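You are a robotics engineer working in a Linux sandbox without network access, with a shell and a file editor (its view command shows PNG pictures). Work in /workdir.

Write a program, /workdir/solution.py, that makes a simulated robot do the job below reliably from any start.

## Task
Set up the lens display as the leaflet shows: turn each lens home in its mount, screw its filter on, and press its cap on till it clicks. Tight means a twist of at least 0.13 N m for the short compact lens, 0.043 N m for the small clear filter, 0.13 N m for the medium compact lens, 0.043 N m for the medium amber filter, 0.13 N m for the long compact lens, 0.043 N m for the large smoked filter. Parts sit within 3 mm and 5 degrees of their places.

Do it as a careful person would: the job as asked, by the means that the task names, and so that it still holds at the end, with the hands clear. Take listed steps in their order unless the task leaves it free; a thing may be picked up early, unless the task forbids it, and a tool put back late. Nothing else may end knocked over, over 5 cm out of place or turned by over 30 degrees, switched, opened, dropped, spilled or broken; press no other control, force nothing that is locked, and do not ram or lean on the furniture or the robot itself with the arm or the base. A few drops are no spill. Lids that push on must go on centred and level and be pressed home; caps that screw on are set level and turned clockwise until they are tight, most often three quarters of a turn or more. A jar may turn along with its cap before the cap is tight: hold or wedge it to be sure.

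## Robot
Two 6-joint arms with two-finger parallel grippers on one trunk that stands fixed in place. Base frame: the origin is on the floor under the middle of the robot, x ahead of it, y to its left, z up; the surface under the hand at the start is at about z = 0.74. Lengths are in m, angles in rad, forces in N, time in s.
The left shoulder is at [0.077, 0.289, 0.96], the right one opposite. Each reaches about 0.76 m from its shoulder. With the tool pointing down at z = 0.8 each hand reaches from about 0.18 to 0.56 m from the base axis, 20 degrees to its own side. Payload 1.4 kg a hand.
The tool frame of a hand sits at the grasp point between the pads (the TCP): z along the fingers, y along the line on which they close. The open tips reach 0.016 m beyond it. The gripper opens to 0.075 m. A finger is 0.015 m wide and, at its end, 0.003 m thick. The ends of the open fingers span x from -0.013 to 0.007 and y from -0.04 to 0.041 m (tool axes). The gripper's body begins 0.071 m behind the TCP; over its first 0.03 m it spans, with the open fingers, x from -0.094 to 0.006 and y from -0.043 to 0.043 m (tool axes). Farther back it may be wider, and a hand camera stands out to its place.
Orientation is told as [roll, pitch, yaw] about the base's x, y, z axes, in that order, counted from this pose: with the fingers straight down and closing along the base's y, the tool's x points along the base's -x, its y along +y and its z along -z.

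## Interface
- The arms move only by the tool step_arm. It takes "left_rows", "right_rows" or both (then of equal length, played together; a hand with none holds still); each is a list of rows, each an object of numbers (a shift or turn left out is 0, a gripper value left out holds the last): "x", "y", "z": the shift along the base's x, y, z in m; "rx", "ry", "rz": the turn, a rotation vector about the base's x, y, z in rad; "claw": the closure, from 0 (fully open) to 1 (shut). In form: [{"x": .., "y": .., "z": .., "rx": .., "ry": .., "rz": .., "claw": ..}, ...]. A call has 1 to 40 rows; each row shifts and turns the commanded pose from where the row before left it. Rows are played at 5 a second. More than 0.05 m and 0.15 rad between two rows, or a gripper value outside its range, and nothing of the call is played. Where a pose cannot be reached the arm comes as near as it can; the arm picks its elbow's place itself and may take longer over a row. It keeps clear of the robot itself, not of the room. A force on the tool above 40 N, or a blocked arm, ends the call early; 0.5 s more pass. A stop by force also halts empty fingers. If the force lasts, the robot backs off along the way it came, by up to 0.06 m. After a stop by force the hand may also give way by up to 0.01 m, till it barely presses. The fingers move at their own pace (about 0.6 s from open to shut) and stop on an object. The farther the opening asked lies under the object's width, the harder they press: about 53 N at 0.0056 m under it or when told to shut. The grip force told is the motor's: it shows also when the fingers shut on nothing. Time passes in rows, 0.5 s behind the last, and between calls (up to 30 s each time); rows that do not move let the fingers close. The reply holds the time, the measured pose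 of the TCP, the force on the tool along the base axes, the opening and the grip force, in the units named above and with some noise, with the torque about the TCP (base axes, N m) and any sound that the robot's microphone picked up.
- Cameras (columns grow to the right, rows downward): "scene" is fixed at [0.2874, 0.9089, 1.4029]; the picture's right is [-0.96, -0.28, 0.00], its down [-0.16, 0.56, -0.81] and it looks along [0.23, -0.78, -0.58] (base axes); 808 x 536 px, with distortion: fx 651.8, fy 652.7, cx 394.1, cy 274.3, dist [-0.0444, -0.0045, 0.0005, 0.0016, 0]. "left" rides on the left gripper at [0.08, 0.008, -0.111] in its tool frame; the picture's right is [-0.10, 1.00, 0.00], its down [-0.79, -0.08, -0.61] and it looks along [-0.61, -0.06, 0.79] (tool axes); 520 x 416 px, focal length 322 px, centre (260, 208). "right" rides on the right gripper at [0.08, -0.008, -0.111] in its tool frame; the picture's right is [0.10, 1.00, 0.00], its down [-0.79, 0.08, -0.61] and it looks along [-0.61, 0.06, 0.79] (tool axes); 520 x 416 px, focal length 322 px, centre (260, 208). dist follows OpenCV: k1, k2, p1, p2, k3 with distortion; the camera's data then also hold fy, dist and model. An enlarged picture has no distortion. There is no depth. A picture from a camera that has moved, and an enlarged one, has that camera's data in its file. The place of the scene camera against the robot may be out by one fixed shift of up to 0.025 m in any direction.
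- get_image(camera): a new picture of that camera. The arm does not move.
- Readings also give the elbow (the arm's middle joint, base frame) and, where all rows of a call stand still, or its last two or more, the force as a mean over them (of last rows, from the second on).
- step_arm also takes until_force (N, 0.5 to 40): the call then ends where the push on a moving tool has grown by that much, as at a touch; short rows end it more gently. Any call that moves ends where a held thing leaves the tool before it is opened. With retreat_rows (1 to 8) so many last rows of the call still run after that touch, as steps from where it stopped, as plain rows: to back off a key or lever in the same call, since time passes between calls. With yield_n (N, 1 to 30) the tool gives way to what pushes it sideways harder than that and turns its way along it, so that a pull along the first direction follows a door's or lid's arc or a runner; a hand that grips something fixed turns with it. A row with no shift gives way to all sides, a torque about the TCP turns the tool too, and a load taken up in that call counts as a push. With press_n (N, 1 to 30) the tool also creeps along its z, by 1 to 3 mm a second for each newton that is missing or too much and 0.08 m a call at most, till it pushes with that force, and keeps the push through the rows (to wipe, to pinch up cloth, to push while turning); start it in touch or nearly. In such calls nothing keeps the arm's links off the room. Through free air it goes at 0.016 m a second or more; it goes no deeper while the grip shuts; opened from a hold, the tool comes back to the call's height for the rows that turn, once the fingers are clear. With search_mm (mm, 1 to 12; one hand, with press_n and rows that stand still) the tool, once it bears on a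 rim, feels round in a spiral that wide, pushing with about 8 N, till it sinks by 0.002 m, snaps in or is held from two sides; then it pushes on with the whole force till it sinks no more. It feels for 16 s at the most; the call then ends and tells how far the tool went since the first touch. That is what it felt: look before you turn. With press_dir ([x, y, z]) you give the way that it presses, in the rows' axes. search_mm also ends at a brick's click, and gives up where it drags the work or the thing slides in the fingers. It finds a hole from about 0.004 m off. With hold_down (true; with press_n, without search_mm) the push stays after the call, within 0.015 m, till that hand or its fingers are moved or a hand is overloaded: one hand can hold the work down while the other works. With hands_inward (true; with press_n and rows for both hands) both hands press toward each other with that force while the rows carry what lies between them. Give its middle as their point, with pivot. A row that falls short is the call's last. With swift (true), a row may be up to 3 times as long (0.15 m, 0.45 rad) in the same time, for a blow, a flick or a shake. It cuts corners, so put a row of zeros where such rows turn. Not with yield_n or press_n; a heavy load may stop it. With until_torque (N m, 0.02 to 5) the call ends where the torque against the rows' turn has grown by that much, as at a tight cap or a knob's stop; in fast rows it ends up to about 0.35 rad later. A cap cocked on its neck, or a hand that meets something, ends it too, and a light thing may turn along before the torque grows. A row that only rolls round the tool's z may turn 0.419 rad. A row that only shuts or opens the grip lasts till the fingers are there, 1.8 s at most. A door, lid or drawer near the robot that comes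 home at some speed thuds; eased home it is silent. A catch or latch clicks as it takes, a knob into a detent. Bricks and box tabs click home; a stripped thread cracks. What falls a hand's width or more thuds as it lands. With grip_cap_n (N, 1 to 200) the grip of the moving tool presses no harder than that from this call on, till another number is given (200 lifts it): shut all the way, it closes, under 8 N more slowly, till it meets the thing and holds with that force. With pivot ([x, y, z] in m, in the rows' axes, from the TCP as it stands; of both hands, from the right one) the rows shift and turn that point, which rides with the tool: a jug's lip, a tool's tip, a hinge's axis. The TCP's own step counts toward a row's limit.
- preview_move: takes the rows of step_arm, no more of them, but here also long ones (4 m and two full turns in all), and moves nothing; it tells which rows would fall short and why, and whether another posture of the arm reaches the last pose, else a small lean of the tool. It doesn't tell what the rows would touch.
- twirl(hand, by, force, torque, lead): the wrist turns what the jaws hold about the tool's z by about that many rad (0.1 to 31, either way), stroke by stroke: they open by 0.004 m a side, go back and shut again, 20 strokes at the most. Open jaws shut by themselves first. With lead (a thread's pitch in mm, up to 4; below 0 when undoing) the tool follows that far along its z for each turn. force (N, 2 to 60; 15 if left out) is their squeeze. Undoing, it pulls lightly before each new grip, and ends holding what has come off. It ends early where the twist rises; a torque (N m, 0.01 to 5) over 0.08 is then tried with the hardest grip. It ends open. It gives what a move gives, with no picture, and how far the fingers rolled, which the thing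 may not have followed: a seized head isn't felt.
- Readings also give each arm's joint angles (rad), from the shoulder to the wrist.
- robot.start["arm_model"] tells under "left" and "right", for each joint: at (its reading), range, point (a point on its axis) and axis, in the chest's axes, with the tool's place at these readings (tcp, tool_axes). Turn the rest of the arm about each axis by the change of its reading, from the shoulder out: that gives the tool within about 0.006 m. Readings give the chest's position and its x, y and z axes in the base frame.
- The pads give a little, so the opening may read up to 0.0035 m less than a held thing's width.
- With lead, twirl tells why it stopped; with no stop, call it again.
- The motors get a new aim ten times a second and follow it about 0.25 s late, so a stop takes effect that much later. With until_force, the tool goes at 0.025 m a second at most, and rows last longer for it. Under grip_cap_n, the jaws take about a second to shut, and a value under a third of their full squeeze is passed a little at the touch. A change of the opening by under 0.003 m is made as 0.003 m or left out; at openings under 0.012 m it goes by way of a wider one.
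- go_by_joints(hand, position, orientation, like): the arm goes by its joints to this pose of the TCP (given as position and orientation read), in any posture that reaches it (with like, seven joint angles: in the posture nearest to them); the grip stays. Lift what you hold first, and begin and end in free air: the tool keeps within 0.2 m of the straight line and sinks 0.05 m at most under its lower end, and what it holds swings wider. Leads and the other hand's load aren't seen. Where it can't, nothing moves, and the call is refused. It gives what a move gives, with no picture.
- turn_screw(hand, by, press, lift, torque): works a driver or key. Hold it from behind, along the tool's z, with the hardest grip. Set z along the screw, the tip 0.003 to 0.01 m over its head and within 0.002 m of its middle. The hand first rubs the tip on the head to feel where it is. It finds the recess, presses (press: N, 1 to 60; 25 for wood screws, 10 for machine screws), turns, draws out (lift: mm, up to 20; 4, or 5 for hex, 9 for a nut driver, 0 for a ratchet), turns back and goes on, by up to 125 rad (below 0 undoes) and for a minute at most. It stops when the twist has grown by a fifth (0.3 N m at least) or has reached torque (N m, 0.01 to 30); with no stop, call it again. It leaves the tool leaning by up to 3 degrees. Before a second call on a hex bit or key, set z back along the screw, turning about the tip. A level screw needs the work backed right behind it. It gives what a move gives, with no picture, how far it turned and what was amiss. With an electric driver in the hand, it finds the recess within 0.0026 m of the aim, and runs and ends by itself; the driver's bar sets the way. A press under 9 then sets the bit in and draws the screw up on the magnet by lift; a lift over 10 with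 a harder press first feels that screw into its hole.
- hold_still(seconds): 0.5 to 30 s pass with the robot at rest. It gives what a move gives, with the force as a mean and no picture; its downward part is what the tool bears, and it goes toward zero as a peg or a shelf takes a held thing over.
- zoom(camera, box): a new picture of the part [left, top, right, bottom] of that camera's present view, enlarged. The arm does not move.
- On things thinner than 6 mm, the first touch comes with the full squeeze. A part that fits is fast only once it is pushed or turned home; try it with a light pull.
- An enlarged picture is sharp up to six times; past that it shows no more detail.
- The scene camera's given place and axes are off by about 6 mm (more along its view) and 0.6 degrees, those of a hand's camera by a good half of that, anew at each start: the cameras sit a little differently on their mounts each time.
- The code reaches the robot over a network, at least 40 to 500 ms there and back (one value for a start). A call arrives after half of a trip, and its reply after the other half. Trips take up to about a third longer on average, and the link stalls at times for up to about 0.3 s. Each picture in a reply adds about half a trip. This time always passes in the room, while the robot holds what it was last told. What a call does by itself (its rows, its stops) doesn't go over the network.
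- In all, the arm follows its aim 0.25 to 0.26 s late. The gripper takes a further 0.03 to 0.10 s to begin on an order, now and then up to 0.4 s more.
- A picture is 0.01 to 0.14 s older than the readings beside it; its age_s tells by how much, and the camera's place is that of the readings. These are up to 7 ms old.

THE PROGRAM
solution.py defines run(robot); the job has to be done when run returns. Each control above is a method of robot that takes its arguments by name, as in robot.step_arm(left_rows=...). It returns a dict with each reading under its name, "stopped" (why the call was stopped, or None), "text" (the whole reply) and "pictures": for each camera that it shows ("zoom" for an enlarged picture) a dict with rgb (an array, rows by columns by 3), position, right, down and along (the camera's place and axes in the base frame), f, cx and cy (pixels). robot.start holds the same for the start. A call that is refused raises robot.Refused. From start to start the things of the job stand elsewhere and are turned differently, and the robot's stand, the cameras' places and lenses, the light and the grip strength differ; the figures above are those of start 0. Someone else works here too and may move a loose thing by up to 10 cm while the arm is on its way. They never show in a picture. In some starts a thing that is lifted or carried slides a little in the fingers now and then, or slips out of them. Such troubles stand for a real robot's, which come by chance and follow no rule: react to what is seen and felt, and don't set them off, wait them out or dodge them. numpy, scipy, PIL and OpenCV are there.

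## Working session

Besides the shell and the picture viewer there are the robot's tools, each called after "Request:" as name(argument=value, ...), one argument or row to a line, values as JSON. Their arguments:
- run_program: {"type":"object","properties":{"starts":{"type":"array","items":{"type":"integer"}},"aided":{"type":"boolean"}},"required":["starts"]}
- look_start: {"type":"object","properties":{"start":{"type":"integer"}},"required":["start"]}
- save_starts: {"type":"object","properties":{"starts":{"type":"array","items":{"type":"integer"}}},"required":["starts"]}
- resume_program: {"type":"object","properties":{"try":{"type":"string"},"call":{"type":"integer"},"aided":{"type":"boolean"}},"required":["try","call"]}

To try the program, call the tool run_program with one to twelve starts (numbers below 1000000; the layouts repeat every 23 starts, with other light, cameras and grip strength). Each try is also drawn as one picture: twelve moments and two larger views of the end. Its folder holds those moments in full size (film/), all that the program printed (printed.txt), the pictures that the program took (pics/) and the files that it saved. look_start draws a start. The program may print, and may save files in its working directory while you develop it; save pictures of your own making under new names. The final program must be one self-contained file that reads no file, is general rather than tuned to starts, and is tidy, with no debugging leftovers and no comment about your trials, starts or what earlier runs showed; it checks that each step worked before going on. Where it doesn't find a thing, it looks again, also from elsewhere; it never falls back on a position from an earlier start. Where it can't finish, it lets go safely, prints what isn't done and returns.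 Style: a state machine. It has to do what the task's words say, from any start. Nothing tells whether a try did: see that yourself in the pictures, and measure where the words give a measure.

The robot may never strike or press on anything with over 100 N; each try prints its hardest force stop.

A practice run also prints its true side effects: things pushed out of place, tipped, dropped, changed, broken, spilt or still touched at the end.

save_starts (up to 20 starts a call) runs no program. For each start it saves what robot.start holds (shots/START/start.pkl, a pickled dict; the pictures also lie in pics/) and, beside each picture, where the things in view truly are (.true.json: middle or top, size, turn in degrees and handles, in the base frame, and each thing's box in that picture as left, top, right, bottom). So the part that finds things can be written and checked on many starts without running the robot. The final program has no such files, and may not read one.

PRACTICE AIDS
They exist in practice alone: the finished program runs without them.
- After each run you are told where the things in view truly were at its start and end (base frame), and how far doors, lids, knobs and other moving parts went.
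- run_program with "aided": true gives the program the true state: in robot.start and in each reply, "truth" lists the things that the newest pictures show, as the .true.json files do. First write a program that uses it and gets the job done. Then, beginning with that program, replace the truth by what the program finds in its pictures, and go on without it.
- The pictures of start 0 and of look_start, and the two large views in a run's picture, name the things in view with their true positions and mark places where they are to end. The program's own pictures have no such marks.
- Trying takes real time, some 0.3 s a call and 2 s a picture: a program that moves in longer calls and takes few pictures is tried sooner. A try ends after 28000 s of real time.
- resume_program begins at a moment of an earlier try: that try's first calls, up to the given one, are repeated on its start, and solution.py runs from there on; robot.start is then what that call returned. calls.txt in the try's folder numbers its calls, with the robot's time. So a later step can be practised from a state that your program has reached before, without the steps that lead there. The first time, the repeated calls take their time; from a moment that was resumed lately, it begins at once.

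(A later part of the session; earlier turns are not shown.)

```bash
cd /workdir/src; cat p3_*.py p4_*.py
```

```text
# ---------------------------------------------------------------------------------------------------------------
# The things of the job
# ---------------------------------------------------------------------------------------------------------------

def cylinder_distance(points, radius, low, high):
    out = length(points[..., :2]) - radius
    over = np.abs(points[..., 2] - (low + high) / 2) - (high - low) / 2
    return np.hypot(np.maximum(out, 0), np.maximum(over, 0)) + np.minimum(np.maximum(out, over), 0)


class Solid:
    """A thing that the hand must keep clear of."""

    @staticmethod
    def penalty(fingers, body):
        """The cost of coming this near with the fingers and with the rest of the hand."""
        return lack(fingers, 0.003, 0.012) + lack(body, 0.006, 0.03)


class Part(Solid):
    """A round part. Its origin is the middle of its front face and its z points out of that face."""
    is_round = True

    def __init__(self, name, radius, height, weight, cylinders):
        self.name, self.radius, self.height, self.weight, self.cylinders = name, radius, height, weight, cylinders
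        self.pose = None
        self.base = self.rider = None
        self.lifted = self.seated = self.done = False
        self.turned = 0

    @property
    def middle(self):
        return self.pose @ (UP * -self.height / 2)

    def distance(self, points):
        return cylinder_distance((points - self.pose.p) @ self.pose.R, self.radius, -self.height, 0)

    def lens(self):
        """The lens that this part is, or belongs on."""
        return self.base.lens() if isinstance(self.base, Part) else self

    def riders(self):
        """The parts that sit on this one."""
        return [self.rider, *self.rider.riders()] if self.rider and self.rider.seated else []

    def hull(self):
        """Points on the rims of the part, in its own frame."""
        (barrel, shoulder, _), (foot, _, _) = self.cylinders[-2:]
        return np.concatenate([spokes(10) * r + UP * z for r, z in ((self.radius, 0), (barrel, shoulder), (foot, -self.height))])

    def resting_height(self, axis):
        """Height of the origin when the part stands on the table with its axis this way."""
        return TABLE + max(r * length(axis[:2]) - z * axis[2] for r, low, high in self.cylinders for z in (low, high))

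    @staticmethod
    def grip(heading, lean, depth):
        """Tool poses in the part's frame. `depth` behind the front face lies the middle of the pads or, in a
        shallow grip, the lowest corner of the fingertips."""
        heading, lean, depth = np.broadcast_arrays(heading, lean, depth)
        shallow, R = depth < 0.0085, tool_axes(heading, lean)
        x = -0.002 + shallow * 0.005 * np.minimum(lean / (35 * DEG), 1)
        pad = np.stack([x, 0 * x, np.where(shallow, Fingers.TIP, 0.005)], -1)
        height = shallow * (0.0065 - x) * np.sin(lean) - depth
        return Pose(np.multiply.outer(height, UP) - (R @ pad[..., None])[..., 0], R)


class Lens(Part):
    BAND = (-0.00695, -0.00195)
    entry, slack, least_turn, most_turn, twist = 0.006, 0, 25 * DEG, 200 * DEG, 0.17

    def __init__(self, name, radius, height, colour):
        knurl, rear = -(height - 0.006) / 2, 0.0078 - height
        self.barrel = [(radius - 0.0011, self.BAND[1], 0), (radius, *self.BAND),
                       (radius, knurl, self.BAND[0]), (radius - 0.0007, rear, knurl)]
        super().__init__(name, radius, height, 25 * height, self.barrel + [(0.017, -height, rear)])
        self.colour, self.bite = colour, min(height / 3, 0.02)

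    def edges(self, eye):
        band = [circle(self.radius + out, z, UP * up, self.colour).where(facing(eye, self.radius, z) > 0.12)
                for z, out, up in zip(self.BAND, (0.0001, -0.0005), (1, -1))]
        cylinders, top = list(self.cylinders), 0
        for disc in self.riders():
            top += disc.rise + disc.slack
            cylinders += [(r, low + top, high + top) for r, low, high in disc.cylinders[:-1]]
        outline = silhouette(cylinders, eye)
        mirrors_table = not self.lifted and length(eye) < 0.2 and unit(eye)[2] > 0.7
        lowest = self.BAND[0] - 0.001 if mirrors_table else -self.height
        edges = band + [outline.where((length(outline.points[:, :2]) > 0.02) & (outline.points[:, 2] > lowest))]
        if self.seated:
            deck = Rail.DECK - Rail.FLOOR - self.height
            ring = circle(Rail.RING, deck, -SPOKES, self.colour)
            solid = [(r + 0.0004, low, high) for r, low, high in cylinders + [(Rail.COLLAR, deck, deck + 0.008)]]
            edges.append(ring.where(~meets(eye, ring.points, Pose(), solid)))
        return edges

    def seat(self):
        """Where the lens belongs, on its rail."""
        return self.base.mount(self.colour).shifted(UP * self.height)

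    def matches(self, fit):
        return (fit.share() > (0.4 if self.lifted else 0.5) and fit.count() > 45
                and fit.count(self.colour) >= 0.4 * fit.sought.get(self.colour, 0) - 4)


class Disc(Part):
    """A filter or a cap: a thin ring to grip, with a thread or a plug under it."""

    def __init__(self, name, radius, ring, plug, bevel):
        face = [(radius - bevel, -bevel, 0)] if bevel else []
        super().__init__(name, radius, ring + plug, 0.1,
                         face + [(radius, -ring, -bevel), (radius - 0.002, -ring - plug, -ring)])
        self.entry = plug

    def edges(self, eye):
        return [silhouette(self.cylinders, eye)]

    def seat(self):
        """Where the disc belongs: `rise` above the front of its base."""
        return Pose(self.base.pose.p + UP * self.rise)

    def matches(self, fit):
        return fit.share() > 0.45 and fit.count() > 22


class Filter(Disc):
    rise, bite, least_turn, most_turn, twist = 0.008, 0.005, 270 * DEG, 1250 * DEG, 0.1

    def __init__(self, name, radius, glass):
        super().__init__(name, radius, 0.0073, 0.0022, 0)
        self.glass = glass
        self.bores = [(radius - 0.0018, 0), (radius - 0.00365, -0.0032), (radius - 0.00365, -self.height)]

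    @property
    def slack(self):
        """How far it stands proud before it is screwed down."""
        return 0 if self.done else 0.0013

    def edges(self, eye):
        """The outline and, where light comes through the glass, the edge of that bright window."""
        edges = super().edges(eye)
        if self.glass != "smoked" and not self.seated and eye[2] > 0.01:
            for radius, z in self.bores:
                rim = circle(radius, z, -SPOKES, "amber" if self.glass == "amber" else "light")
                open_view = [length((eye + (rim.points - eye) * (level - eye[2]) / (z - eye[2]))[:, :2]) < bore
                             for bore, level in self.bores if level != z]
                edges.append(rim.where(np.all(open_view, 0)))
        return edges


class Cap(Disc):
    rise, bite, slack, twist = 0.007, 0.0045, 0, 0.1

    def __init__(self, name, radius):
        super().__init__(name, radius, 0.007, 0.002, 0.001)


class Rail(Solid):
    """Three mounts in a row. The origin is on the table under the middle one and x runs along the row."""
    name = "lens display rail"
    SPACING, DECK, FLOOR, TOP = 0.0929, 0.0156, 0.018, 0.0232
    RING, COLLAR, BORE = 0.0292, 0.0242, 0.0188
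    HALF_SIZE = np.array([0.145, 0.056, DECK])
    cylinders, is_round = (), False

    def __init__(self):
        self.pose, self.colours = None, ()

    def centre(self, colour):
        return X * self.SPACING * (self.colours.index(colour) - 1)

    def mount(self, colour):
        return Pose(self.pose @ (self.centre(colour) + UP * self.FLOOR))

    def edges(self, eye):
        edges = []
        for colour in self.colours:
            centre = self.centre(colour)
            ring = circle(self.RING, self.DECK, -SPOKES, colour, centre)
            open_view = ~meets(eye, ring.points, Pose(centre), [(self.COLLAR + 0.0015, self.DECK, self.TOP)])
            near = facing(eye, self.COLLAR, self.TOP, centre) > 0
            edges += [ring.where(open_view),
                      circle(self.COLLAR, self.TOP, SPOKES, colour, centre).where(open_view),
                      circle(self.BORE, self.TOP, SPOKES, "light", centre).where(near)]
        return edges

    def distance(self, points):
        points = np.abs((points - self.pose.p) @ self.pose.R)
        beyond = points - self.HALF_SIZE
        from_mount = points - np.multiply.outer(points[..., 0] > self.SPACING / 2, X * self.SPACING)
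        return np.minimum(length(np.maximum(beyond, 0)) + np.minimum(beyond.max(-1), 0),
                          cylinder_distance(from_mount, self.COLLAR, 0, self.TOP))

    def matches(self, fit):
        return fit.share() > 0.45 and max(fit.count(colour) for colour in self.colours) > 20


def make_things():
    """The rail, and the parts in the leaflet's order."""
    rail = Rail()
    lenses = [Lens("short lens", 0.025, 0.040, "yellow"), Lens("medium lens", 0.027, 0.054, "green"),
              Lens("long lens", 0.029, 0.078, "blue")]
    filters = [Filter("clear filter", 0.0208, "clear"), Filter("amber filter", 0.0243, "amber"),
               Filter("smoked filter", 0.0273, "smoked")]
    caps = [Cap("small cap", 0.0212), Cap("medium cap", 0.0247), Cap("large cap", 0.0277)]
    for lens, glass, cap in zip(lenses, filters, caps):
        lens.base, glass.base, cap.base = rail, lens, glass
        lens.rider, glass.rider = glass, cap
    return rail, lenses + filters + caps


class Bore:
    """The dark hole of a mount, against which a lens's outline does not show."""
    cylinders = [(Rail.BORE + 0.0005, 0.005, 0.0055)]

    def __init__(self, pose):
        self.pose = pose


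class Table:
    @staticmethod
    def distance(points):
        return points[..., 2] - TABLE

    @staticmethod
    def penalty(fingers, body):
        return lack(fingers, 0.001, 0.003) + 2 * lack(body, 0.01, 0.045)


class Leaflet:
    """The leaning wall that stands for the leaflet at the back of the table."""

    @staticmethod
    def distance(points):
        return np.maximum(0.65 + 0.4 * (points[..., 2] - TABLE) - points[..., 0], np.abs(points[..., 1] - 0.15) - 0.25)

    @staticmethod
    def penalty(fingers, body):
        return 20 * np.maximum(-body, 0)


class Fingers:
    """The gripper in its tool frame at a given opening."""
    TIP, is_round = 0.016, False
    FRONT = np.array([[0.0065, 0.0032, 0.014], [0.0065, 0.0043, 0.008], [0.0065, 0.0057, 0], [0.0065, 0.0073, -0.008],
                      [0.0065, 0.0093, -0.016], [0.0065, 0.0154, -0.03], [0.0065, 0.0227, -0.045],
                      [0.0065, 0.034, -0.066]])
    BACK = np.array([[-0.0065, 0, 0.0135], [-0.0188, 0.0001, 0], [-0.0325, 0.0011, -0.015], [-0.0459, 0.002, -0.03],
                     [-0.078, 0.003, -0.066]])
    END = np.array([[-0.004, 0.0003, TIP], [0.004, 0.0003, TIP], [0.0065, 0.001, TIP], [0.0065, 0.002, TIP]])

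    def __init__(self, gap):
        self.gap = gap

    def placed(self, points, side):
        return (points + Y * self.gap / 2) * [1, side, 1]

    def edges(self, eye):
        edges = []
        for side in (-1, 1):
            for corners, count, rise in ((self.FRONT[:6], 40, Y * side), (self.BACK[:4], 30, -Y * side),
                                         (self.END[:2], 8, -Y * side), (self.END[2:], 6, UP)):
                along = np.concatenate([[0], np.cumsum(length(np.diff(corners, axis=0)))])
                points = np.stack([np.interp(np.linspace(0, along[-1], count), along, c) for c in corners.T], 1)
                points = self.placed(points, side)
                edges.append(Edges(points, unit(np.gradient(points, axis=0)), rise, "light"))
        return edges

    def screens(self, margin):
        """Convex point sets that cover the gripper as its camera sees it."""
        tip = np.concatenate([self.END, self.FRONT[:5], self.BACK[:3], self.FRONT[4:5] * [1, 0, 1]])
        root = np.concatenate([self.FRONT[4:], self.BACK[2:], self.FRONT[4:] * [1, 0, 1]])
        body = np.stack(grid([-0.094, 0.008], [-0.06, 0.06], [-0.085, -0.062]), 1)
        pad = np.concatenate([np.eye(3), -np.eye(3)])[:, None] * margin
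        return [(points + pad).reshape(-1, 3)
                for points in [body] + [self.placed(piece, side) for piece in (tip, root) for side in (-1, 1)]]

    def points(self):
        """Points on the fingers' edges."""
        corners = np.concatenate([self.END[[0, 3]], self.FRONT[[2, 4, 5, 6, 7]], self.BACK[1:]])
        return np.concatenate([self.placed(corners, side) for side in (-1, 1)])


# ---------------------------------------------------------------------------------------------------------------
# Finding things whose place is not known
# ---------------------------------------------------------------------------------------------------------------

WORK_AREA = ((0.2, 0.88), (-0.7, 0.8))
COLOURS = ("yellow", "green", "blue")
LEVEL = (0.01, 0.01, 0.006, 0.02, 0.02, 0.1)
LOOSE = (0.015, 0.015, 0.008, 0.2, 0.2, 0.2)


def in_work_area(point):
    return all(low < value < high for value, (low, high) in zip(point, WORK_AREA))


def plan_view(view, z, step):
    """A level grid of points over the work area at this height, with their pixels and whether these show."""
    xs, ys = (np.arange(low, high, step) for low, high in WORK_AREA)
    points = np.stack(grid(xs, ys, [z]), 1).reshape(len(xs), len(ys), 3)
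    uv = view.project(points)
    return points, uv, view.shows(uv)


def peaks(score, floor, apart, count):
    """Indices of the highest local maxima of a map."""
    score = np.float32(score)
    where = np.argwhere((score >= cv2.dilate(score, np.ones((apart, apart), np.uint8))) & (score > floor))
    return sorted(map(tuple, where), key=lambda index: -score[index])[:count]


def find_rail(view, rail):
    """Looks for coloured rings at the mounts' spacing. Gives a fit and the order of the colours, or None."""
    step = 0.002
    points, uv, shown = plan_view(view, TABLE + rail.DECK + 0.002, step)
    radius = np.hypot(*np.mgrid[-21:22, -21:22]) * step
    on, off = (radius > 0.023) & (radius < 0.031), (radius < 0.016) | ((radius > 0.036) & (radius < 0.042))
    rings = {}
    for colour in COLOURS:
        score = cv2.filter2D(view.sample(view.tint(colour), uv) * shown, -1, on / on.sum() - 2 * off / off.sum())
        rings[colour] = [points[index] for index in peaks(score, 0.12, 21, 3)]
    best = None
    for first, second in itertools.combinations(COLOURS, 2):
        third, = set(COLOURS) - {first, second}
        for a, b in itertools.product(rings[first], rings[second]):
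            spaces = round(length(b - a) / rail.SPACING)
            if spaces not in (1, 2) or abs(length(b - a) - spaces * rail.SPACING) > 0.012:
                continue
            choices = ([((first, third, second), (a + b) / 2)] if spaces == 2 else
                       [((first, second, third), b), ((third, first, second), a)])
            for colours, middle in choices:
                trial = Rail()
                trial.colours = colours
                pose = Pose([*middle[:2], TABLE], turn(UP, math.atan2(*(b - a)[1::-1])))
                fit = fit_pose([view], trial, pose, (0.004, 0.003, 0.002, 0.001), LEVEL)
                counts = sorted(fit.count(colour) for colour in colours)
                if trial.matches(fit) and counts[0] > 8 and counts[1] > 20 and (best is None or fit.count() > best[0].count()):
                    best = fit, colours
    return best


def lens_attitudes():
    """Upright, leaning, lying and upside down."""
    return [UP, *(UP * 0.94 + spokes(6) * 0.34), *spokes(24), -UP]


def match_lens(view, lens, pixel, others):
    """The best fit of the lens with the visible arc of its coloured band about this pixel."""
    guesses, ray = [], unit(view.at_height(pixel, TABLE) - view.camera.p)
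    for axis in lens_attitudes():
        across = unit(axis * (ray @ axis) - ray)
        arc = across * 0.78 * lens.radius + axis * np.mean(lens.BAND)
        pose = pointing(view.at_height(pixel, lens.resting_height(axis) + arc[2]) - arc, axis)
        guesses.append(slide(view, lens, pose, 0.7 * lens.radius, others))
    fits = []
    for _, pose in sorted(guesses, key=lambda guess: -guess[0])[:4]:
        pose = Pose(view.at_height(view.project(pose.p), lens.resting_height(pose.axis)), pose.R)
        fits.append(fit_pose([view], lens, pose, (0.005, 0.003, 0.002, 0.001), LOOSE, others))
    return max(fits, key=lambda fit: fit.count() * fit.share() + fit.count(lens.colour))


def band_pixels(view, lens, rail, others):
    """The middles of the patches that have the colour of the lens's band, apart from the mounts."""
    mask = np.uint8(view.tint(lens.colour) > 0.4)
    _, _, stats, middles = cv2.connectedComponentsWithStats(mask)
    pixels = []
    for index in 1 + np.argsort(-stats[1:, cv2.CC_STAT_AREA])[:12]:
        pixel = middles[index] + 0.5
        place = view.at_height(pixel, TABLE + rail.DECK)
        area = stats[index, cv2.CC_STAT_AREA] / view.scale(place) ** 2
        on_mount = rail.pose is not None and length(place - rail.mount(lens.colour).p) < 0.034
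        covered = any(meets(view.camera.p, place[None], other.pose, other.cylinders, True)[0] for other in others)
        if in_work_area(view.at_height(pixel, TABLE + 0.04)) and 2e-5 < area < 2e-3 and not on_mount and not covered:
            pixels.append(pixel)
    return pixels[:4]


def face_of(view, disc, pose):
    """What the middle of a disc looks like: its brightness, its amber tint and how much lettering it has."""
    points = np.stack(grid(*[np.arange(-0.016, 0.0161, 0.0005)] * 2, [-0.001]), 1)
    uv = view.project(pose @ points[length(points) < 0.62 * disc.radius])
    uv = uv[view.shows(uv)]
    if len(uv) < 800:
        return None
    light = view.maps["light"]
    size = 2 * int(0.002 * view.scale(pose.p)) + 3
    marks = cv2.morphologyEx(light, cv2.MORPH_TOPHAT, np.ones((size, size), np.uint8))
    level = np.median(view.sample(light, uv))
    return level, view.sample(view.tint("amber"), uv).mean(), np.percentile(view.sample(marks, uv), 90) / (level + 0.05)


def looks_like(view, disc, pose):
    """Whether the face at this pose is that of this kind of disc; None if too little of it shows."""
    face = face_of(view, disc, pose)
    if face is None:
        return None
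    level, amber, lettering = face
    if isinstance(disc, Cap):
        return bool(amber < 0.3 < lettering)
    return bool({"amber": amber > 0.3, "clear": max(amber, lettering) < 0.3 and level > 0.24,
                 "smoked": max(amber, lettering) < 0.3 and level < 0.4}[disc.glass])


def dark_rings(view, radius, z, others):
    """Places where a dark ring of this radius may lie with its top at this height."""
    points, uv, shown = plan_view(view, z, 0.002)
    light = view.maps["light"]
    dark = np.float32((view.sample(light, uv) < 0.6) & shown)
    rim = np.abs(np.hypot(*np.mgrid[-15:16, -15:16]) * 0.002 - radius + 0.002) < 0.001
    likely = cv2.filter2D(dark, -1, rim / rim.sum()) > 0.6
    centres, out = points[likely][:, None], spokes(32)
    lower = UP * 0.0065 * (((view.camera.p - centres) * out).sum(2, keepdims=True) > 0)
    inner, outer = (view.project(centres + out * (radius + by) - lower) for by in (-0.0015, 0.0018))
    low, high = view.sample(light, inner), view.sample(light, outer)
    score = np.zeros(likely.shape)
    score[likely] = (np.clip((high - low) / (high + 0.05), -0.1, 0.3) * view.shows(outer)).mean(1)
    places = [points[index] for index in peaks(score, 0.09, 11, 14)]
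    return [place for place in places
            if not any(meets(view.camera.p, place[None], other.pose, other.cylinders, True)[0] for other in others)]


def find_discs(view, discs, others):
    """Fits for those of the discs that lie face up in the view; of two on one place, the better one."""
    found = []
    for disc in discs:
        for place in dark_rings(view, disc.radius, TABLE + 0.019, others):
            if looks_like(view, disc, Pose(place)):
                pose = slide(view, disc, Pose(place), 0.004, others)[1]
                fit = fit_pose([view], disc, pose, (0.002, 0.0015, 0.001), LEVEL, others)
                if disc.matches(fit) and looks_like(view, disc, fit.pose):
                    found.append((disc, fit))
    return [(disc, fit) for disc, fit in found
            if not any(length(rival.pose.p - fit.pose.p) < 0.03 and rival.share() > fit.share() for _, rival in found)]


class Clutter:
    """All of the table that the views do not show bare, taken to be as high as the boards that the parts come on.

    `spots` are places well inside the bare stretches.
    """
    STEP, HEIGHT = 0.004, 0.016

    def __init__(self, views):
        bare, marked = False, False
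        for view in views:
            points, uv, shown = plan_view(view, TABLE, self.STEP)
            shown &= (view.sample(cv2.dilate(view.blind, np.ones((11, 11))), uv) < 0.5) & (view.scale(points) > 550)
            light = view.maps["light"]
            contrast = cv2.morphologyEx(light, cv2.MORPH_GRADIENT, np.ones((5, 5))) / (light + 0.1)
            bare |= shown & (view.sample(light, uv) > 0.6)
            marked |= shown & (view.sample(contrast, uv) > 0.25)
        self.corner = points[0, 0, :2]
        self.room = cv2.distanceTransform(np.pad(np.uint8(bare & ~marked), 1), cv2.DIST_L2, 5)[1:-1, 1:-1] * self.STEP
        points, room = points[::10, ::10].reshape(-1, 3), self.room[::10, ::10].ravel()
        self.spots = points[(room > 0.055) & (points[:, 0] < 0.6)]

    def distance(self, points):
        cell = np.clip(np.int32((points[..., :2] - self.corner) / self.STEP + 0.5), 0, np.array(self.room.shape) - 1)
        beside, over = self.room[cell[..., 0], cell[..., 1]], points[..., 2] - TABLE - self.HEIGHT
        return np.hypot(beside, np.maximum(over, 0))

    @staticmethod
    def penalty(fingers, body):
        return 2 * np.maximum(1 - body / 0.02, 0)
```

```bash
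cd /workdir/src; cat p5_*.py p6_*.py
```

```text
# ---------------------------------------------------------------------------------------------------------------
# One arm: its corrected readings, its camera and its moves
# ---------------------------------------------------------------------------------------------------------------

class Trouble(Exception):
    """A step did not work; the message says how."""


OPEN = 0.075
STIFFNESS = np.array([80, 80, 80, 10, 10, 10.0])
BACKLASH = np.array([0.17, 0.55, 0.25, 0.3, 0.25, 0.3]) * DEG
MOST_LEAD = BACKLASH + 1.3 * DEG
LIFT = np.array([0, -1, 0.25, 0.75, 0, 0])
BODY = np.concatenate([
    np.stack(grid([-0.088, -0.044, 0], [-0.04, 0, 0.04], [-0.077, -0.098], [0.007]), 1),
    [[0.08, 0, -0.111, 0.022], [0.045, 0, -0.125, 0.014], [0.01, 0, -0.135, 0.014],
     [-0.044, 0, -0.125, 0.036], [-0.044, 0, -0.17, 0.04]]])


def eased(count):
    """Fractions of a move that starts and ends gently."""
    return 0.5 - 0.5 * np.cos(np.arange(1, count + 1) * math.pi / count)


def wrench(force=(0, 0, 0), torque=(0, 0, 0)):
    return np.concatenate([force, torque]).astype(float)


def wrist_sag(q):
    return np.multiply.outer(0.02 * np.sin(q[..., 1:4].sum(-1)), np.eye(6)[3])


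class Arm:
    """Joint angles `q` are as the motors read them; poses are corrected by the calibration."""

    def __init__(self, robot, hand):
        self.robot, self.hand = robot, hand
        self.offsets, self.shift = np.zeros(6), np.zeros(3)
        self.held = self.hold = self.sound = None
        self.note(robot.start)
        self.aim, self.load = self.q, wrench()
        picture = robot.start["pictures"][hand]
        self.mount = forward(hand, self.q).inverse() @ camera_of(picture)
        self.white, self.first_picture = white_of(picture["rgb"]), picture

    # Readings

    def note(self, reply):
        self.reply = reply
        roll, pitch, yaw = reply[self.hand + "_orientation"]
        axes = turn(UP, yaw) @ turn(Y, pitch) @ turn(X, roll) @ FINGERS_DOWN
        self.q = inverse(self.hand, Pose(reply[self.hand + "_position"], axes))
        self.gap = reply[self.hand + "_finger_gap"]
        for line in reply["text"].splitlines():
            if line.startswith("heard:"):
                self.sound = line.split()[-1]

    def pose_at(self, q):
        return forward(self.hand, q + self.offsets + wrist_sag(q)).shifted(self.shift)

    def joints(self, pose):
        q = inverse(self.hand, pose.shifted(-self.shift))
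        return q - self.offsets - wrist_sag(q)

    def within_reach(self, pose):
        return np.clip(self.joints(pose), JOINT_LOW + np.eye(6)[2] * 0.15, JOINT_HIGH)

    @property
    def pose(self):
        return self.pose_at(self.q)

    def heading_to(self, point):
        return math.atan2(*(point - SHOULDER[self.hand])[1::-1])

    # Pictures

    def view_of(self, picture, q, gap):
        tool = self.pose_at(q)
        return View(picture, tool @ self.mount, self.white, [tool @ s for s in Fingers(gap).screens(0.0012)])

    def outlook(self, q):
        """What the camera would have in view at these joint angles; only the geometry of it holds."""
        return self.view_of(self.first_picture, q, self.gap)

    def rest(self):
        """Waits till the joints have stopped creeping, for a picture is a little older than the readings."""
        for _ in range(5):
            before = self.pose
            self.note(self.robot.hold_still(seconds=0.5))
            if length(self.pose.p - before.p) < 0.0005:
                return

    def picture(self, box=None):
        if box is None:
            return self.robot.get_image(camera=self.hand)["pictures"][self.hand]
        return self.robot.zoom(camera=self.hand, box=box)["pictures"]["zoom"]

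    def look(self, points=None, margin=0.0):
        """A view, enlarged round the points if there are any."""
        self.rest()
        box = None if points is None else box_round(self.outlook(self.q), points, margin)
        return self.view_of(self.picture(box), self.q, self.gap)

    # Commands

    def sync(self):
        """Gives the aim as a whole pose, for the robot's sum of the rows drifts away from it."""
        pose = forward(self.hand, self.aim)
        angles = Rotation.from_matrix(pose.R @ FINGERS_DOWN).as_euler("xyz")
        self.note(self.robot.go_by_joints(hand=self.hand, position=pose.p.tolist(), orientation=angles.tolist(),
                                          like=self.reply[self.hand + "_joint angles"]))
        if self.reply["stopped"]:
            self.aim, self.load = self.q, wrench()

    def send(self, aims, gap=None, **options):
        """Plays joint aims as rows. Gives the reason if the robot stopped early."""
        aims = np.array([self.aim, *aims])
        poses, rows = forward(self.hand, aims), []
        for step, swings in zip(poses[:-1].gap_to(poses[1:]), np.abs(np.diff(aims, axis=0))):
            count = int(max(length(step[:3]) / 0.049, length(step[3:]) / 0.149, swings.max() / 0.16)) + 1
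            rows += [dict(zip(("x", "y", "z", "rx", "ry", "rz"), (step / count).tolist())) for _ in range(count)]
        if gap is not None:
            rows[0]["claw"] = float(np.clip(1 - gap / OPEN, 0, 1))
        for first in range(0, len(rows), 40):
            self.note(self.robot.step_arm(**{self.hand + "_rows": rows[first:first + 40]}, **options))
            if self.reply["stopped"]:
                self.aim, self.load = self.q, wrench()
                return self.reply["stopped"]
        self.aim = aims[-1]
        return None

    def give(self, q, load):
        """How far the soft joints must be led to exert this wrench."""
        return (jacobian(self.hand, q).swapaxes(-1, -2) @ load[..., None])[..., 0] / STIFFNESS

    def play(self, path, load=None, **options):
        """Follows joint angles, leading each joint by its backlash and by what the load needs."""
        load = wrench() if load is None else load
        if self.held is not None and not self.held.seated:
            load = load + wrench(UP * self.held.weight)
        side = np.clip((self.aim - self.q - self.give(self.q, self.load)) / BACKLASH, -1, 1)
        ramp = np.minimum(np.arange(1, len(path) + 1) / min(3, len(path)), 1)[:, None]
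        aims = path + self.give(path, self.load + (load - self.load) * ramp)
        for aim, step in zip(aims, np.diff([self.q, *path], axis=0)):
            side = np.clip(side + step / 0.002, -1, 1)
            aim += BACKLASH * side
        self.load = load
        return self.send(aims, **options)

    def follow(self, poses, load=None, **options):
        return self.play(self.within_reach(poses), load, **options)

    def line(self, goal, pace=0.015, load=None, **options):
        """A straight move of about `pace` metres a row."""
        start = self.pose
        step = start.gap_to(goal)
        count = int(max(length(step[:3]) / pace, length(step[3:]) / 0.07)) + 1
        return self.follow(start.moved(eased(count)[:, None] * step), load, **options)

    def nudge(self, goal, point):
        """One correction towards the goal that leaves alone the joints whose move would hardly matter."""
        lead, steady = self.aim - self.q, self.give(self.q, self.load)
        error = (self.pose @ Pose(point)).gap_to(goal @ Pose(point))
        error[2] *= 0.7 if error[2] < -0.003 else 1
        weights = np.array([1, 1, 0.7, 0.05, 0.05, 0.02])
        damping = np.array([0.12, 0.08, 0.05, 0.015, 0.015, 0.02]) * (1 if length(error[:3]) < 0.0025 else 0.1)
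        J = jacobian(self.hand, self.q)
        J[:3] += np.cross(J[3:].T, self.pose.R @ point).T
        J *= weights[:, None]
        step = np.linalg.solve(J.T @ J + np.diag(damping ** 2), J.T @ (error * weights))
        step *= np.abs(step) * length(J.T) > 0.00025
        way = np.sign(step)
        lead = np.where(way != 0, steady + way * np.maximum(way * (lead - steady), BACKLASH), lead)
        lead = np.clip(lead, steady - MOST_LEAD, steady + MOST_LEAD)
        count = int(length(error[:3]) / 0.004) + 1
        return self.send([self.q + lead + step * (k + 1) / count for k in range(count)])

    def settle(self, goal, across, height, point=np.zeros(3)):
        """Corrects till this point of the tool rests where the goal has it, within limits that widen if the joints
        keep sticking and slipping. Once there, the joints' lead is taken off, or they would creep on."""
        resting = False
        for tries in range(36):
            error, slack = goal @ point - self.pose @ point, max(1, tries / 12) * (1.3 if resting else 1)
            there = length(error[:2]) < across * slack and abs(error[2]) < height * math.sqrt(slack)
            if there and resting:
                return
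            if self.press(self.load, rows=1) if there else self.nudge(goal, point):
                break
            resting = there
        raise Trouble("the hand does not get to its place")

    def lower(self, goal, push):
        """Goes down to the goal and on till something bears the hand, and pushes on that."""
        self.line(goal, pace=0.003)
        for load in (wrench(), wrench(UP * -push)):
            for _ in range(6):
                height = self.pose.p[2]
                self.follow(goal.shifted(np.outer(height - goal.p[2] - np.array([0.0015, 0.003]), UP)), load)
                if height - self.pose.p[2] < 0.0012:
                    break

    def press(self, load, rows=2, at=None):
        """Exerts a wrench where the hand is, or at the given pose."""
        q = self.q if at is None else self.joints(at)
        before, self.load = self.load, load
        return self.send([q + self.give(q, before + (load - before) * (k + 1) / rows) for k in range(rows)])

    def placing(self, target):
        """The tool pose, nearest to the present one, that gives the held part the target's place and axis."""
        now = self.pose @ self.hold
        return Pose(target.p, rot(swing(now.axis, target.axis)) @ now.R) @ self.hold.inverse()

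    def set_gap(self, gap, squeeze=None):
        options = {} if squeeze is None else {"grip_cap_n": squeeze}
        self.send([self.aim], gap, **options)

    # Keeping clear

    def clearances(self, tools, gap, obstacles, carried=None):
        """Least distances of the fingers and of the rest of the hand from each obstacle."""
        thin = Fingers(gap).points() if carried is None else np.concatenate([Fingers(gap).points(), carried])
        fingers, body = tools @ thin, tools @ BODY[:, :3]
        return (np.stack([thing.distance(fingers).min(-1) for thing in obstacles], -1),
                np.stack([(thing.distance(body) - BODY[:, 3]).min(-1) for thing in obstacles], -1))

    def travel(self, goal, obstacles, gap=None):
        """Goes to a pose by the joints, in as flat an arch as clears the obstacles."""
        end = self.within_reach(goal)
        s = np.linspace(0, 1, 41)[:, None]
        arch = np.sin(np.minimum(np.minimum(s, 1 - s) / 0.35, 1) * math.pi / 2)
        lifts = np.array([0, 0.05, 0.1, 0.16, 0.24, 0.34, 0.46, 0.6])
        paths = self.q + s * (end - self.q) + lifts[:, None, None] * arch * LIFT
        paths[..., 3] = np.minimum(paths[..., 3], max(JOINT_HIGH[3] - 0.05, self.q[3], end[3]))
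        tools = self.pose_at(paths)
        carried = None if self.held is None else self.hold @ self.held.hull()
        clear = np.minimum(*self.clearances(tools, max(self.gap, gap or 0), obstacles, carried))
        from_start, from_end = (length(tools.p[0] - tools.p[0, k])[:, None] for k in (0, -1))
        wanted = np.minimum(0.035, np.minimum(clear[0, 0] + 0.25 * from_start, clear[0, -1] + 0.25 * from_end))
        best = (np.maximum(wanted - 0.003 - clear, 0).max((1, 2)) + 0.01 * lifts).argmin()
        steps = tools[best, :-1].gap_to(tools[best, 1:])
        time = np.cumsum([0, *np.maximum(length(steps[:, :3]) / 0.028, length(steps[:, 3:]) / 0.085)])
        moments = eased(int(time[-1]) + 2) * time[-1]
        if self.play(np.stack([np.interp(moments, time, q) for q in paths[best].T], 1), gap=gap):
            raise Trouble(f"the {self.hand} arm was stopped on its way ({self.reply['stopped']})")
        self.sync()


def box_round(view, points, margin):
    """A box of the picture's shape round the pixels of the points, with a margin in metres."""
    uv = view.project(points)
    low, high = uv.min(0), uv.max(0)
    size = high - low + 2 * margin * view.scale(points.mean(0))
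    size = view.size * np.clip((size / view.size).max(), 1 / 6, 1)
    corner = np.clip((low + high - size) / 2, 0, view.size - size)
    return [int(round(value)) for value in (*corner, *(corner + size))]


def calibrate_camera(arm, pictures):
    """Finds where the camera sits, from pictures of the open fingers."""
    fingers = Fingers(OPEN)
    views = [View(picture, arm.mount, arm.white) for picture in pictures]
    guesses = [slide(view, fingers, Pose(arm.mount.axis * depth), 0.008)[1]
               for view in views for depth in (-0.008, 0, 0.008)]
    spread = (0.005, 0.005, 0.005, 0.002, 0.002, 0.002)
    fit = max((fit_pose(views, fingers, guess, (0.002, 0.001, 0.0006), spread, prior=Pose()) for guess in guesses),
              key=Fit.count)
    if fit.share() < 0.5:
        raise Trouble(f"the {arm.hand} camera does not show the fingers")
    arm.mount = fit.pose.inverse() @ arm.mount


def calibrate_joints(arms, rail, sights):
    """Finds the offsets of the arms' readings, and the rail's place, from sights of the rail in many postures.

    A sight is an arm, its joint readings, the rail's pose in its tool frame and that pose's covariance.
    """
    spread = np.array([*np.array([0.8, 0.6, 0.6, 2, 1.3, 2.2]) * DEG, 0.01, 0.01, 0.01, 0.005, 0.005, 0.005])
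    mounts, guess = [arm.mount for arm in arms], rail.pose
    weights = [np.linalg.cholesky(np.linalg.inv(covariance)).T for *_, covariance in sights]

    def errors(x):
        rail.pose = Pose([guess.p[0] + x[-3], guess.p[1] + x[-2], TABLE], turn(UP, x[-1]) @ guess.R)
        parts = []
        for arm, mount, own in zip(arms, mounts, x[:-3].reshape(-1, 12)):
            arm.offsets, arm.shift, arm.mount = own[:6], own[6:9], Pose(R=rot(own[9:])) @ mount
            parts.append(own / spread)
            mine = [(sight, weight) for sight, weight in zip(sights, weights) if sight[0] is arm]
            for (_, q, seen, _), weight in mine:
                tool = arm.pose_at(q)
                parts.append(weight @ (tool @ Pose(R=rot(own[9:])) @ seen).gap_to(rail.pose))
                parts.append((tool.p - forward(arm.hand, q).p) / (0.008 * math.sqrt(len(mine))))
        return np.concatenate(parts)

    errors(least_squares(errors, np.zeros(12 * len(arms) + 3), loss="soft_l1", f_scale=2, x_scale=0.01).x)


# ---------------------------------------------------------------------------------------------------------------
# Choosing the arm, the grasp and the way
# ---------------------------------------------------------------------------------------------------------------

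HEADINGS = np.arange(36) * 10 * DEG
BACK_OFF, HOVER = 0.045, 0.05
DETOUR = 1.0


def upright(pose):
    return pose.axis[2] > math.cos(30 * DEG)


def squared(pose):
    """The pose of a round part without its turn about its own axis, and level if it nearly is."""
    return pointing(pose.p, UP if pose.axis[2] > math.cos(7 * DEG) else pose.axis)


def opening(part):
    return min(2 * part.radius + 0.02, OPEN)


def strain(arm, tools, gap, things, least_bend=0.3):
    """How awkward each tool pose is for the arm: 0 is easy, infinite will not do."""
    q = arm.joints(tools)
    room = np.minimum(q - JOINT_LOW, JOINT_HIGH - q)
    cost = (lack(room[..., [0, 1, 3, 4]].min(-1), 0.05, 0.3) + lack(room[..., 5], 0.08, 0.4)
            + 1.5 * lack(room[..., 2], least_bend, 0.8) + 0.1 * q[..., 5] ** 2 + 0.2 * (q[..., 4] - math.pi / 2) ** 2)
    usable, obstacles = np.isfinite(cost), [Table, Leaflet, *things]
    fingers, body = arm.clearances(tools[usable], gap, obstacles)
    cost[usable] += sum(thing.penalty(*distances) for thing, *distances in zip(obstacles, fingers.T, body.T))
    return cost


def handling(arm, part, tools, things):
    """The strain of taking or releasing the part with these tool poses, with the ways there and away."""
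    cost = strain(arm, tools, opening(part), things)
    usable = np.isfinite(cost)
    for way in (tools[usable].axis * -BACK_OFF, UP * HOVER):
        cost[usable] += 0.3 * strain(arm, tools[usable].shifted(way), opening(part), things, least_bend=0.15)
    return cost


class Grips:
    """Ways to hold a part: pairs of lean and depth, each at any heading."""

    def __init__(self, part, leans, depths, cost):
        self.part, (leans, depths) = part, grid(leans * DEG, depths)
        self.poses = part.grip(HEADINGS, leans[:, None], depths[:, None])
        self.leans, self.depths, self.cost = leans, depths, cost(leans, depths)

    def costs(self, arm, places, things, wanted=True):
        """The cost for each place of the part, each grip and each heading; only for the wanted grips."""
        wanted = np.broadcast_to(wanted, self.leans.shape)
        tools = Pose(places.p[..., None, None, :], places.R[..., None, None, :, :]) @ self.poses[wanted]
        cost = np.full(places.p.shape[:-1] + self.poses.p.shape[:-1], np.inf)
        if wanted.any():
            cost[..., wanted, :] = handling(arm, self.part, tools, things)
        return cost


def grips_from_above(part):
    if isinstance(part, Disc):
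        return Grips(part, np.arange(0, 46, 5), [part.bite], lambda lean, depth: 1.5 * lean ** 2)
    return Grips(part, np.arange(0, 67, 4), [part.bite, 0.009, 0.008],
                 lambda lean, depth: lean ** 2 + 100 * (part.bite - depth) + (depth < 0.009))


def grips_from_aside(lens):
    return Grips(lens, np.arange(-140, 141, 10), lens.height * np.array([0.3, 0.5, 0.7]),
                 lambda lean, depth: 20 * (depth / lens.height - 0.5) ** 2)


class Move:
    """Take the part with this arm and grip and put it in this place on the table; with no place, on its seat."""

    def __init__(self, cost, arm, grip, place):
        self.cost, self.arm, self.grip, self.place = cost, arm, grip, place


def resting(part, spots, axes):
    """Poses of the part on the table, with its middle over each of the spots and its axis each of these ways."""
    poses = [pointing((spot + axis * part.height / 2) * [1, 1, 0] + UP * part.resting_height(axis), axis)
             for spot in spots for axis in axes]
    return Pose([pose.p for pose in poses], [pose.R for pose in poses])


def apart_from(things, part):
    """The things, without the part and what it is to sit on."""
    stack = [part]
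    while isinstance(stack[-1].base, Part):
        stack.append(stack[-1].base)
    return [thing for thing in things if thing not in stack]


def plan_move(arms, part, spots, things, failures):
    """The first move of the easiest way to the seat: straight there, by way of a standing place on the table,
    or, for a lens that points the wrong way, by way of a lying place too. None if there is no way.

    Grasps near the tool poses in `failures` are shunned.
    """
    pose, things = squared(part.pose), [thing for thing in things if thing is not part]
    last = grips_from_above(part)
    first = last if upright(pose) or isinstance(part, Disc) else grips_from_aside(part)
    gaps = [(pose @ first.poses).gap_to(failure) for failure in failures]
    shunned = sum((length(gap[..., :3]) < 0.05) & (length(gap[..., 3:]) < 12 * DEG) for gap in gaps)
    take = {arm: first.costs(arm, pose, things) + first.cost[:, None] + shunned for arm in arms}
    usable = {arm: np.isfinite(take[arm].min(-1)) for arm in arms}
    takers = [arm for arm in arms if usable[arm].any()]
    seat = {arm: last.costs(arm, part.seat(), apart_from(things, part), last.leans < 46 * DEG).min(-1) + last.cost
            for arm in arms}
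    moves = []

    def consider(arm, onward, places=None):
        cost = take[arm].min(-1) + onward
        if np.isfinite(cost.min()):
            place, grip = np.unravel_index(cost.argmin(), cost.shape)
            moves.append(Move(cost.min(), arm, first.poses[grip, take[arm][grip].argmin()],
                              None if places is None else places[place]))

    def putting(arm, grips, places, wanted):
        return grips.costs(arm, places, things, wanted).min(-1) + grips.cost + length(places.p - pose.p)[:, None]

    for arm in takers if first is last else ():
        consider(arm, seat[arm][None])
    if not takers or not len(spots) or any(move.cost < 2 * DETOUR for move in moves):
        return min(moves, key=lambda move: move.cost, default=None)

    standing = resting(part, spots, [UP])
    from_standing = DETOUR + length(standing.p - part.seat().p) + np.min(
        [(putting(arm, last, standing, np.isfinite(seat[arm])) + seat[arm]).min(-1) for arm in arms], 0)
    for arm in takers:
        consider(arm, putting(arm, first, standing, usable[arm]) + from_standing[:, None], standing)

    for arm in takers if first is not last and not any(move.cost < 6 * DETOUR for move in moves) else ():
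        handy = spots[np.argsort(np.abs(length(spots - SHOULDER[arm.hand]) - 0.48) + 0.2 * length(spots - pose.p))[:4]]
        lying, raising = resting(part, handy, spokes(8)), np.abs(first.leans) < 61 * DEG
        raised = (putting(arm, first, standing, raising) + from_standing[:, None]).min(0)
        at_lying = putting(arm, first, lying, usable[arm] | raising)
        consider(arm, at_lying + (at_lying + raised).min(-1, keepdims=True) + DETOUR, lying)
    return min(moves, key=lambda move: move.cost, default=None)


def plan_stroke(arms, part, things):
    """The arm and its grips, from start to end, for a long and easy clockwise stroke on the seated part."""
    strokes = []
    for arm, lean in itertools.product(arms, np.arange(0, 46, 5) * DEG):
        headings = arm.heading_to(part.pose.p) + np.arange(110, -111, -5) * DEG
        grips = part.grip(headings, lean, part.bite)
        cost = strain(arm, Pose(part.pose.p) @ grips, opening(part), apart_from(things, part), least_bend=0.35)
        for start in range(len(headings) - 1):
            total = np.maximum.accumulate(cost[start:])[1:] + 1.5 / (headings[start] - headings[start + 1:])
            strokes.append((total.min() + 1.5 * lean ** 2, arm, grips[start:start + total.argmin() + 2]))
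    cost, arm, grips = min(strokes, key=lambda stroke: stroke[0])
    if not np.isfinite(cost):
        raise Trouble("no arm can turn it where it sits")
    return arm, grips


def plan_roll(arm, lens, things):
    """The pose of the shut fingers on top of a lying lens, and the level way that rolls it towards the arm."""
    way = unit(np.cross(lens.pose.axis, UP))
    way *= np.sign(way @ (SHOULDER[arm.hand] - lens.middle))
    over, along, heading, lean, roll = grid(np.array([30, 20, 10, 0]) * DEG, [-0.012, 0, 0.012], [-0.2, 0, 0.2],
                                            np.arange(40, 91, 5) * DEG, np.array([-90, 0, 90]) * DEG)
    tips = (lens.middle + np.outer(along, lens.pose.axis)
            + (lens.radius + 0.003) * (np.outer(np.cos(over), UP) - np.outer(np.sin(over), way)))
    R = tool_axes(arm.heading_to(lens.middle) + heading, lean) @ turn(UP, roll)
    tools = Pose(tips - R @ UP * Fingers.TIP, R)
    cost = strain(arm, tools, 0, [thing for thing in things if thing is not lens]) - 3 * over + 20 * np.abs(along) + lean
    if not np.isfinite(cost.min()):
        raise Trouble("it lies out of reach")
    best = cost.argmin()
    return tools[best], way * lens.radius * (over[best] + math.sin(over[best]) + 0.5)


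def vantage(arm, point, things, distance, lean=0.1, sideways=0.0):
    """A tool pose, near the wished one, from which the hand's camera shows the point clear of the fingers."""
    far, leans, turns = grid(distance + np.array([-0.03, 0, 0.03, 0.06, 0.1, 0.15, 0.22]), np.arange(-0.4, 0.95, 0.1),
                             sideways + np.arange(-0.6, 0.61, 0.2))
    R = tool_axes(arm.heading_to(point) + turns, leans)
    tools = Pose(point - R @ [-0.37, 0, 0.93] * far[:, None] - R @ arm.mount.p, R)
    cost = (strain(arm, tools, OPEN, things, least_bend=0.35) + lack(tools.p[:, 2], TABLE + 0.11, TABLE + 0.12)
            + 4 * np.abs(far - distance) + np.abs(leans - lean) + 0.6 * np.abs(turns - sideways))
    return tools[cost.argmin()] if np.isfinite(cost.min()) else None
```

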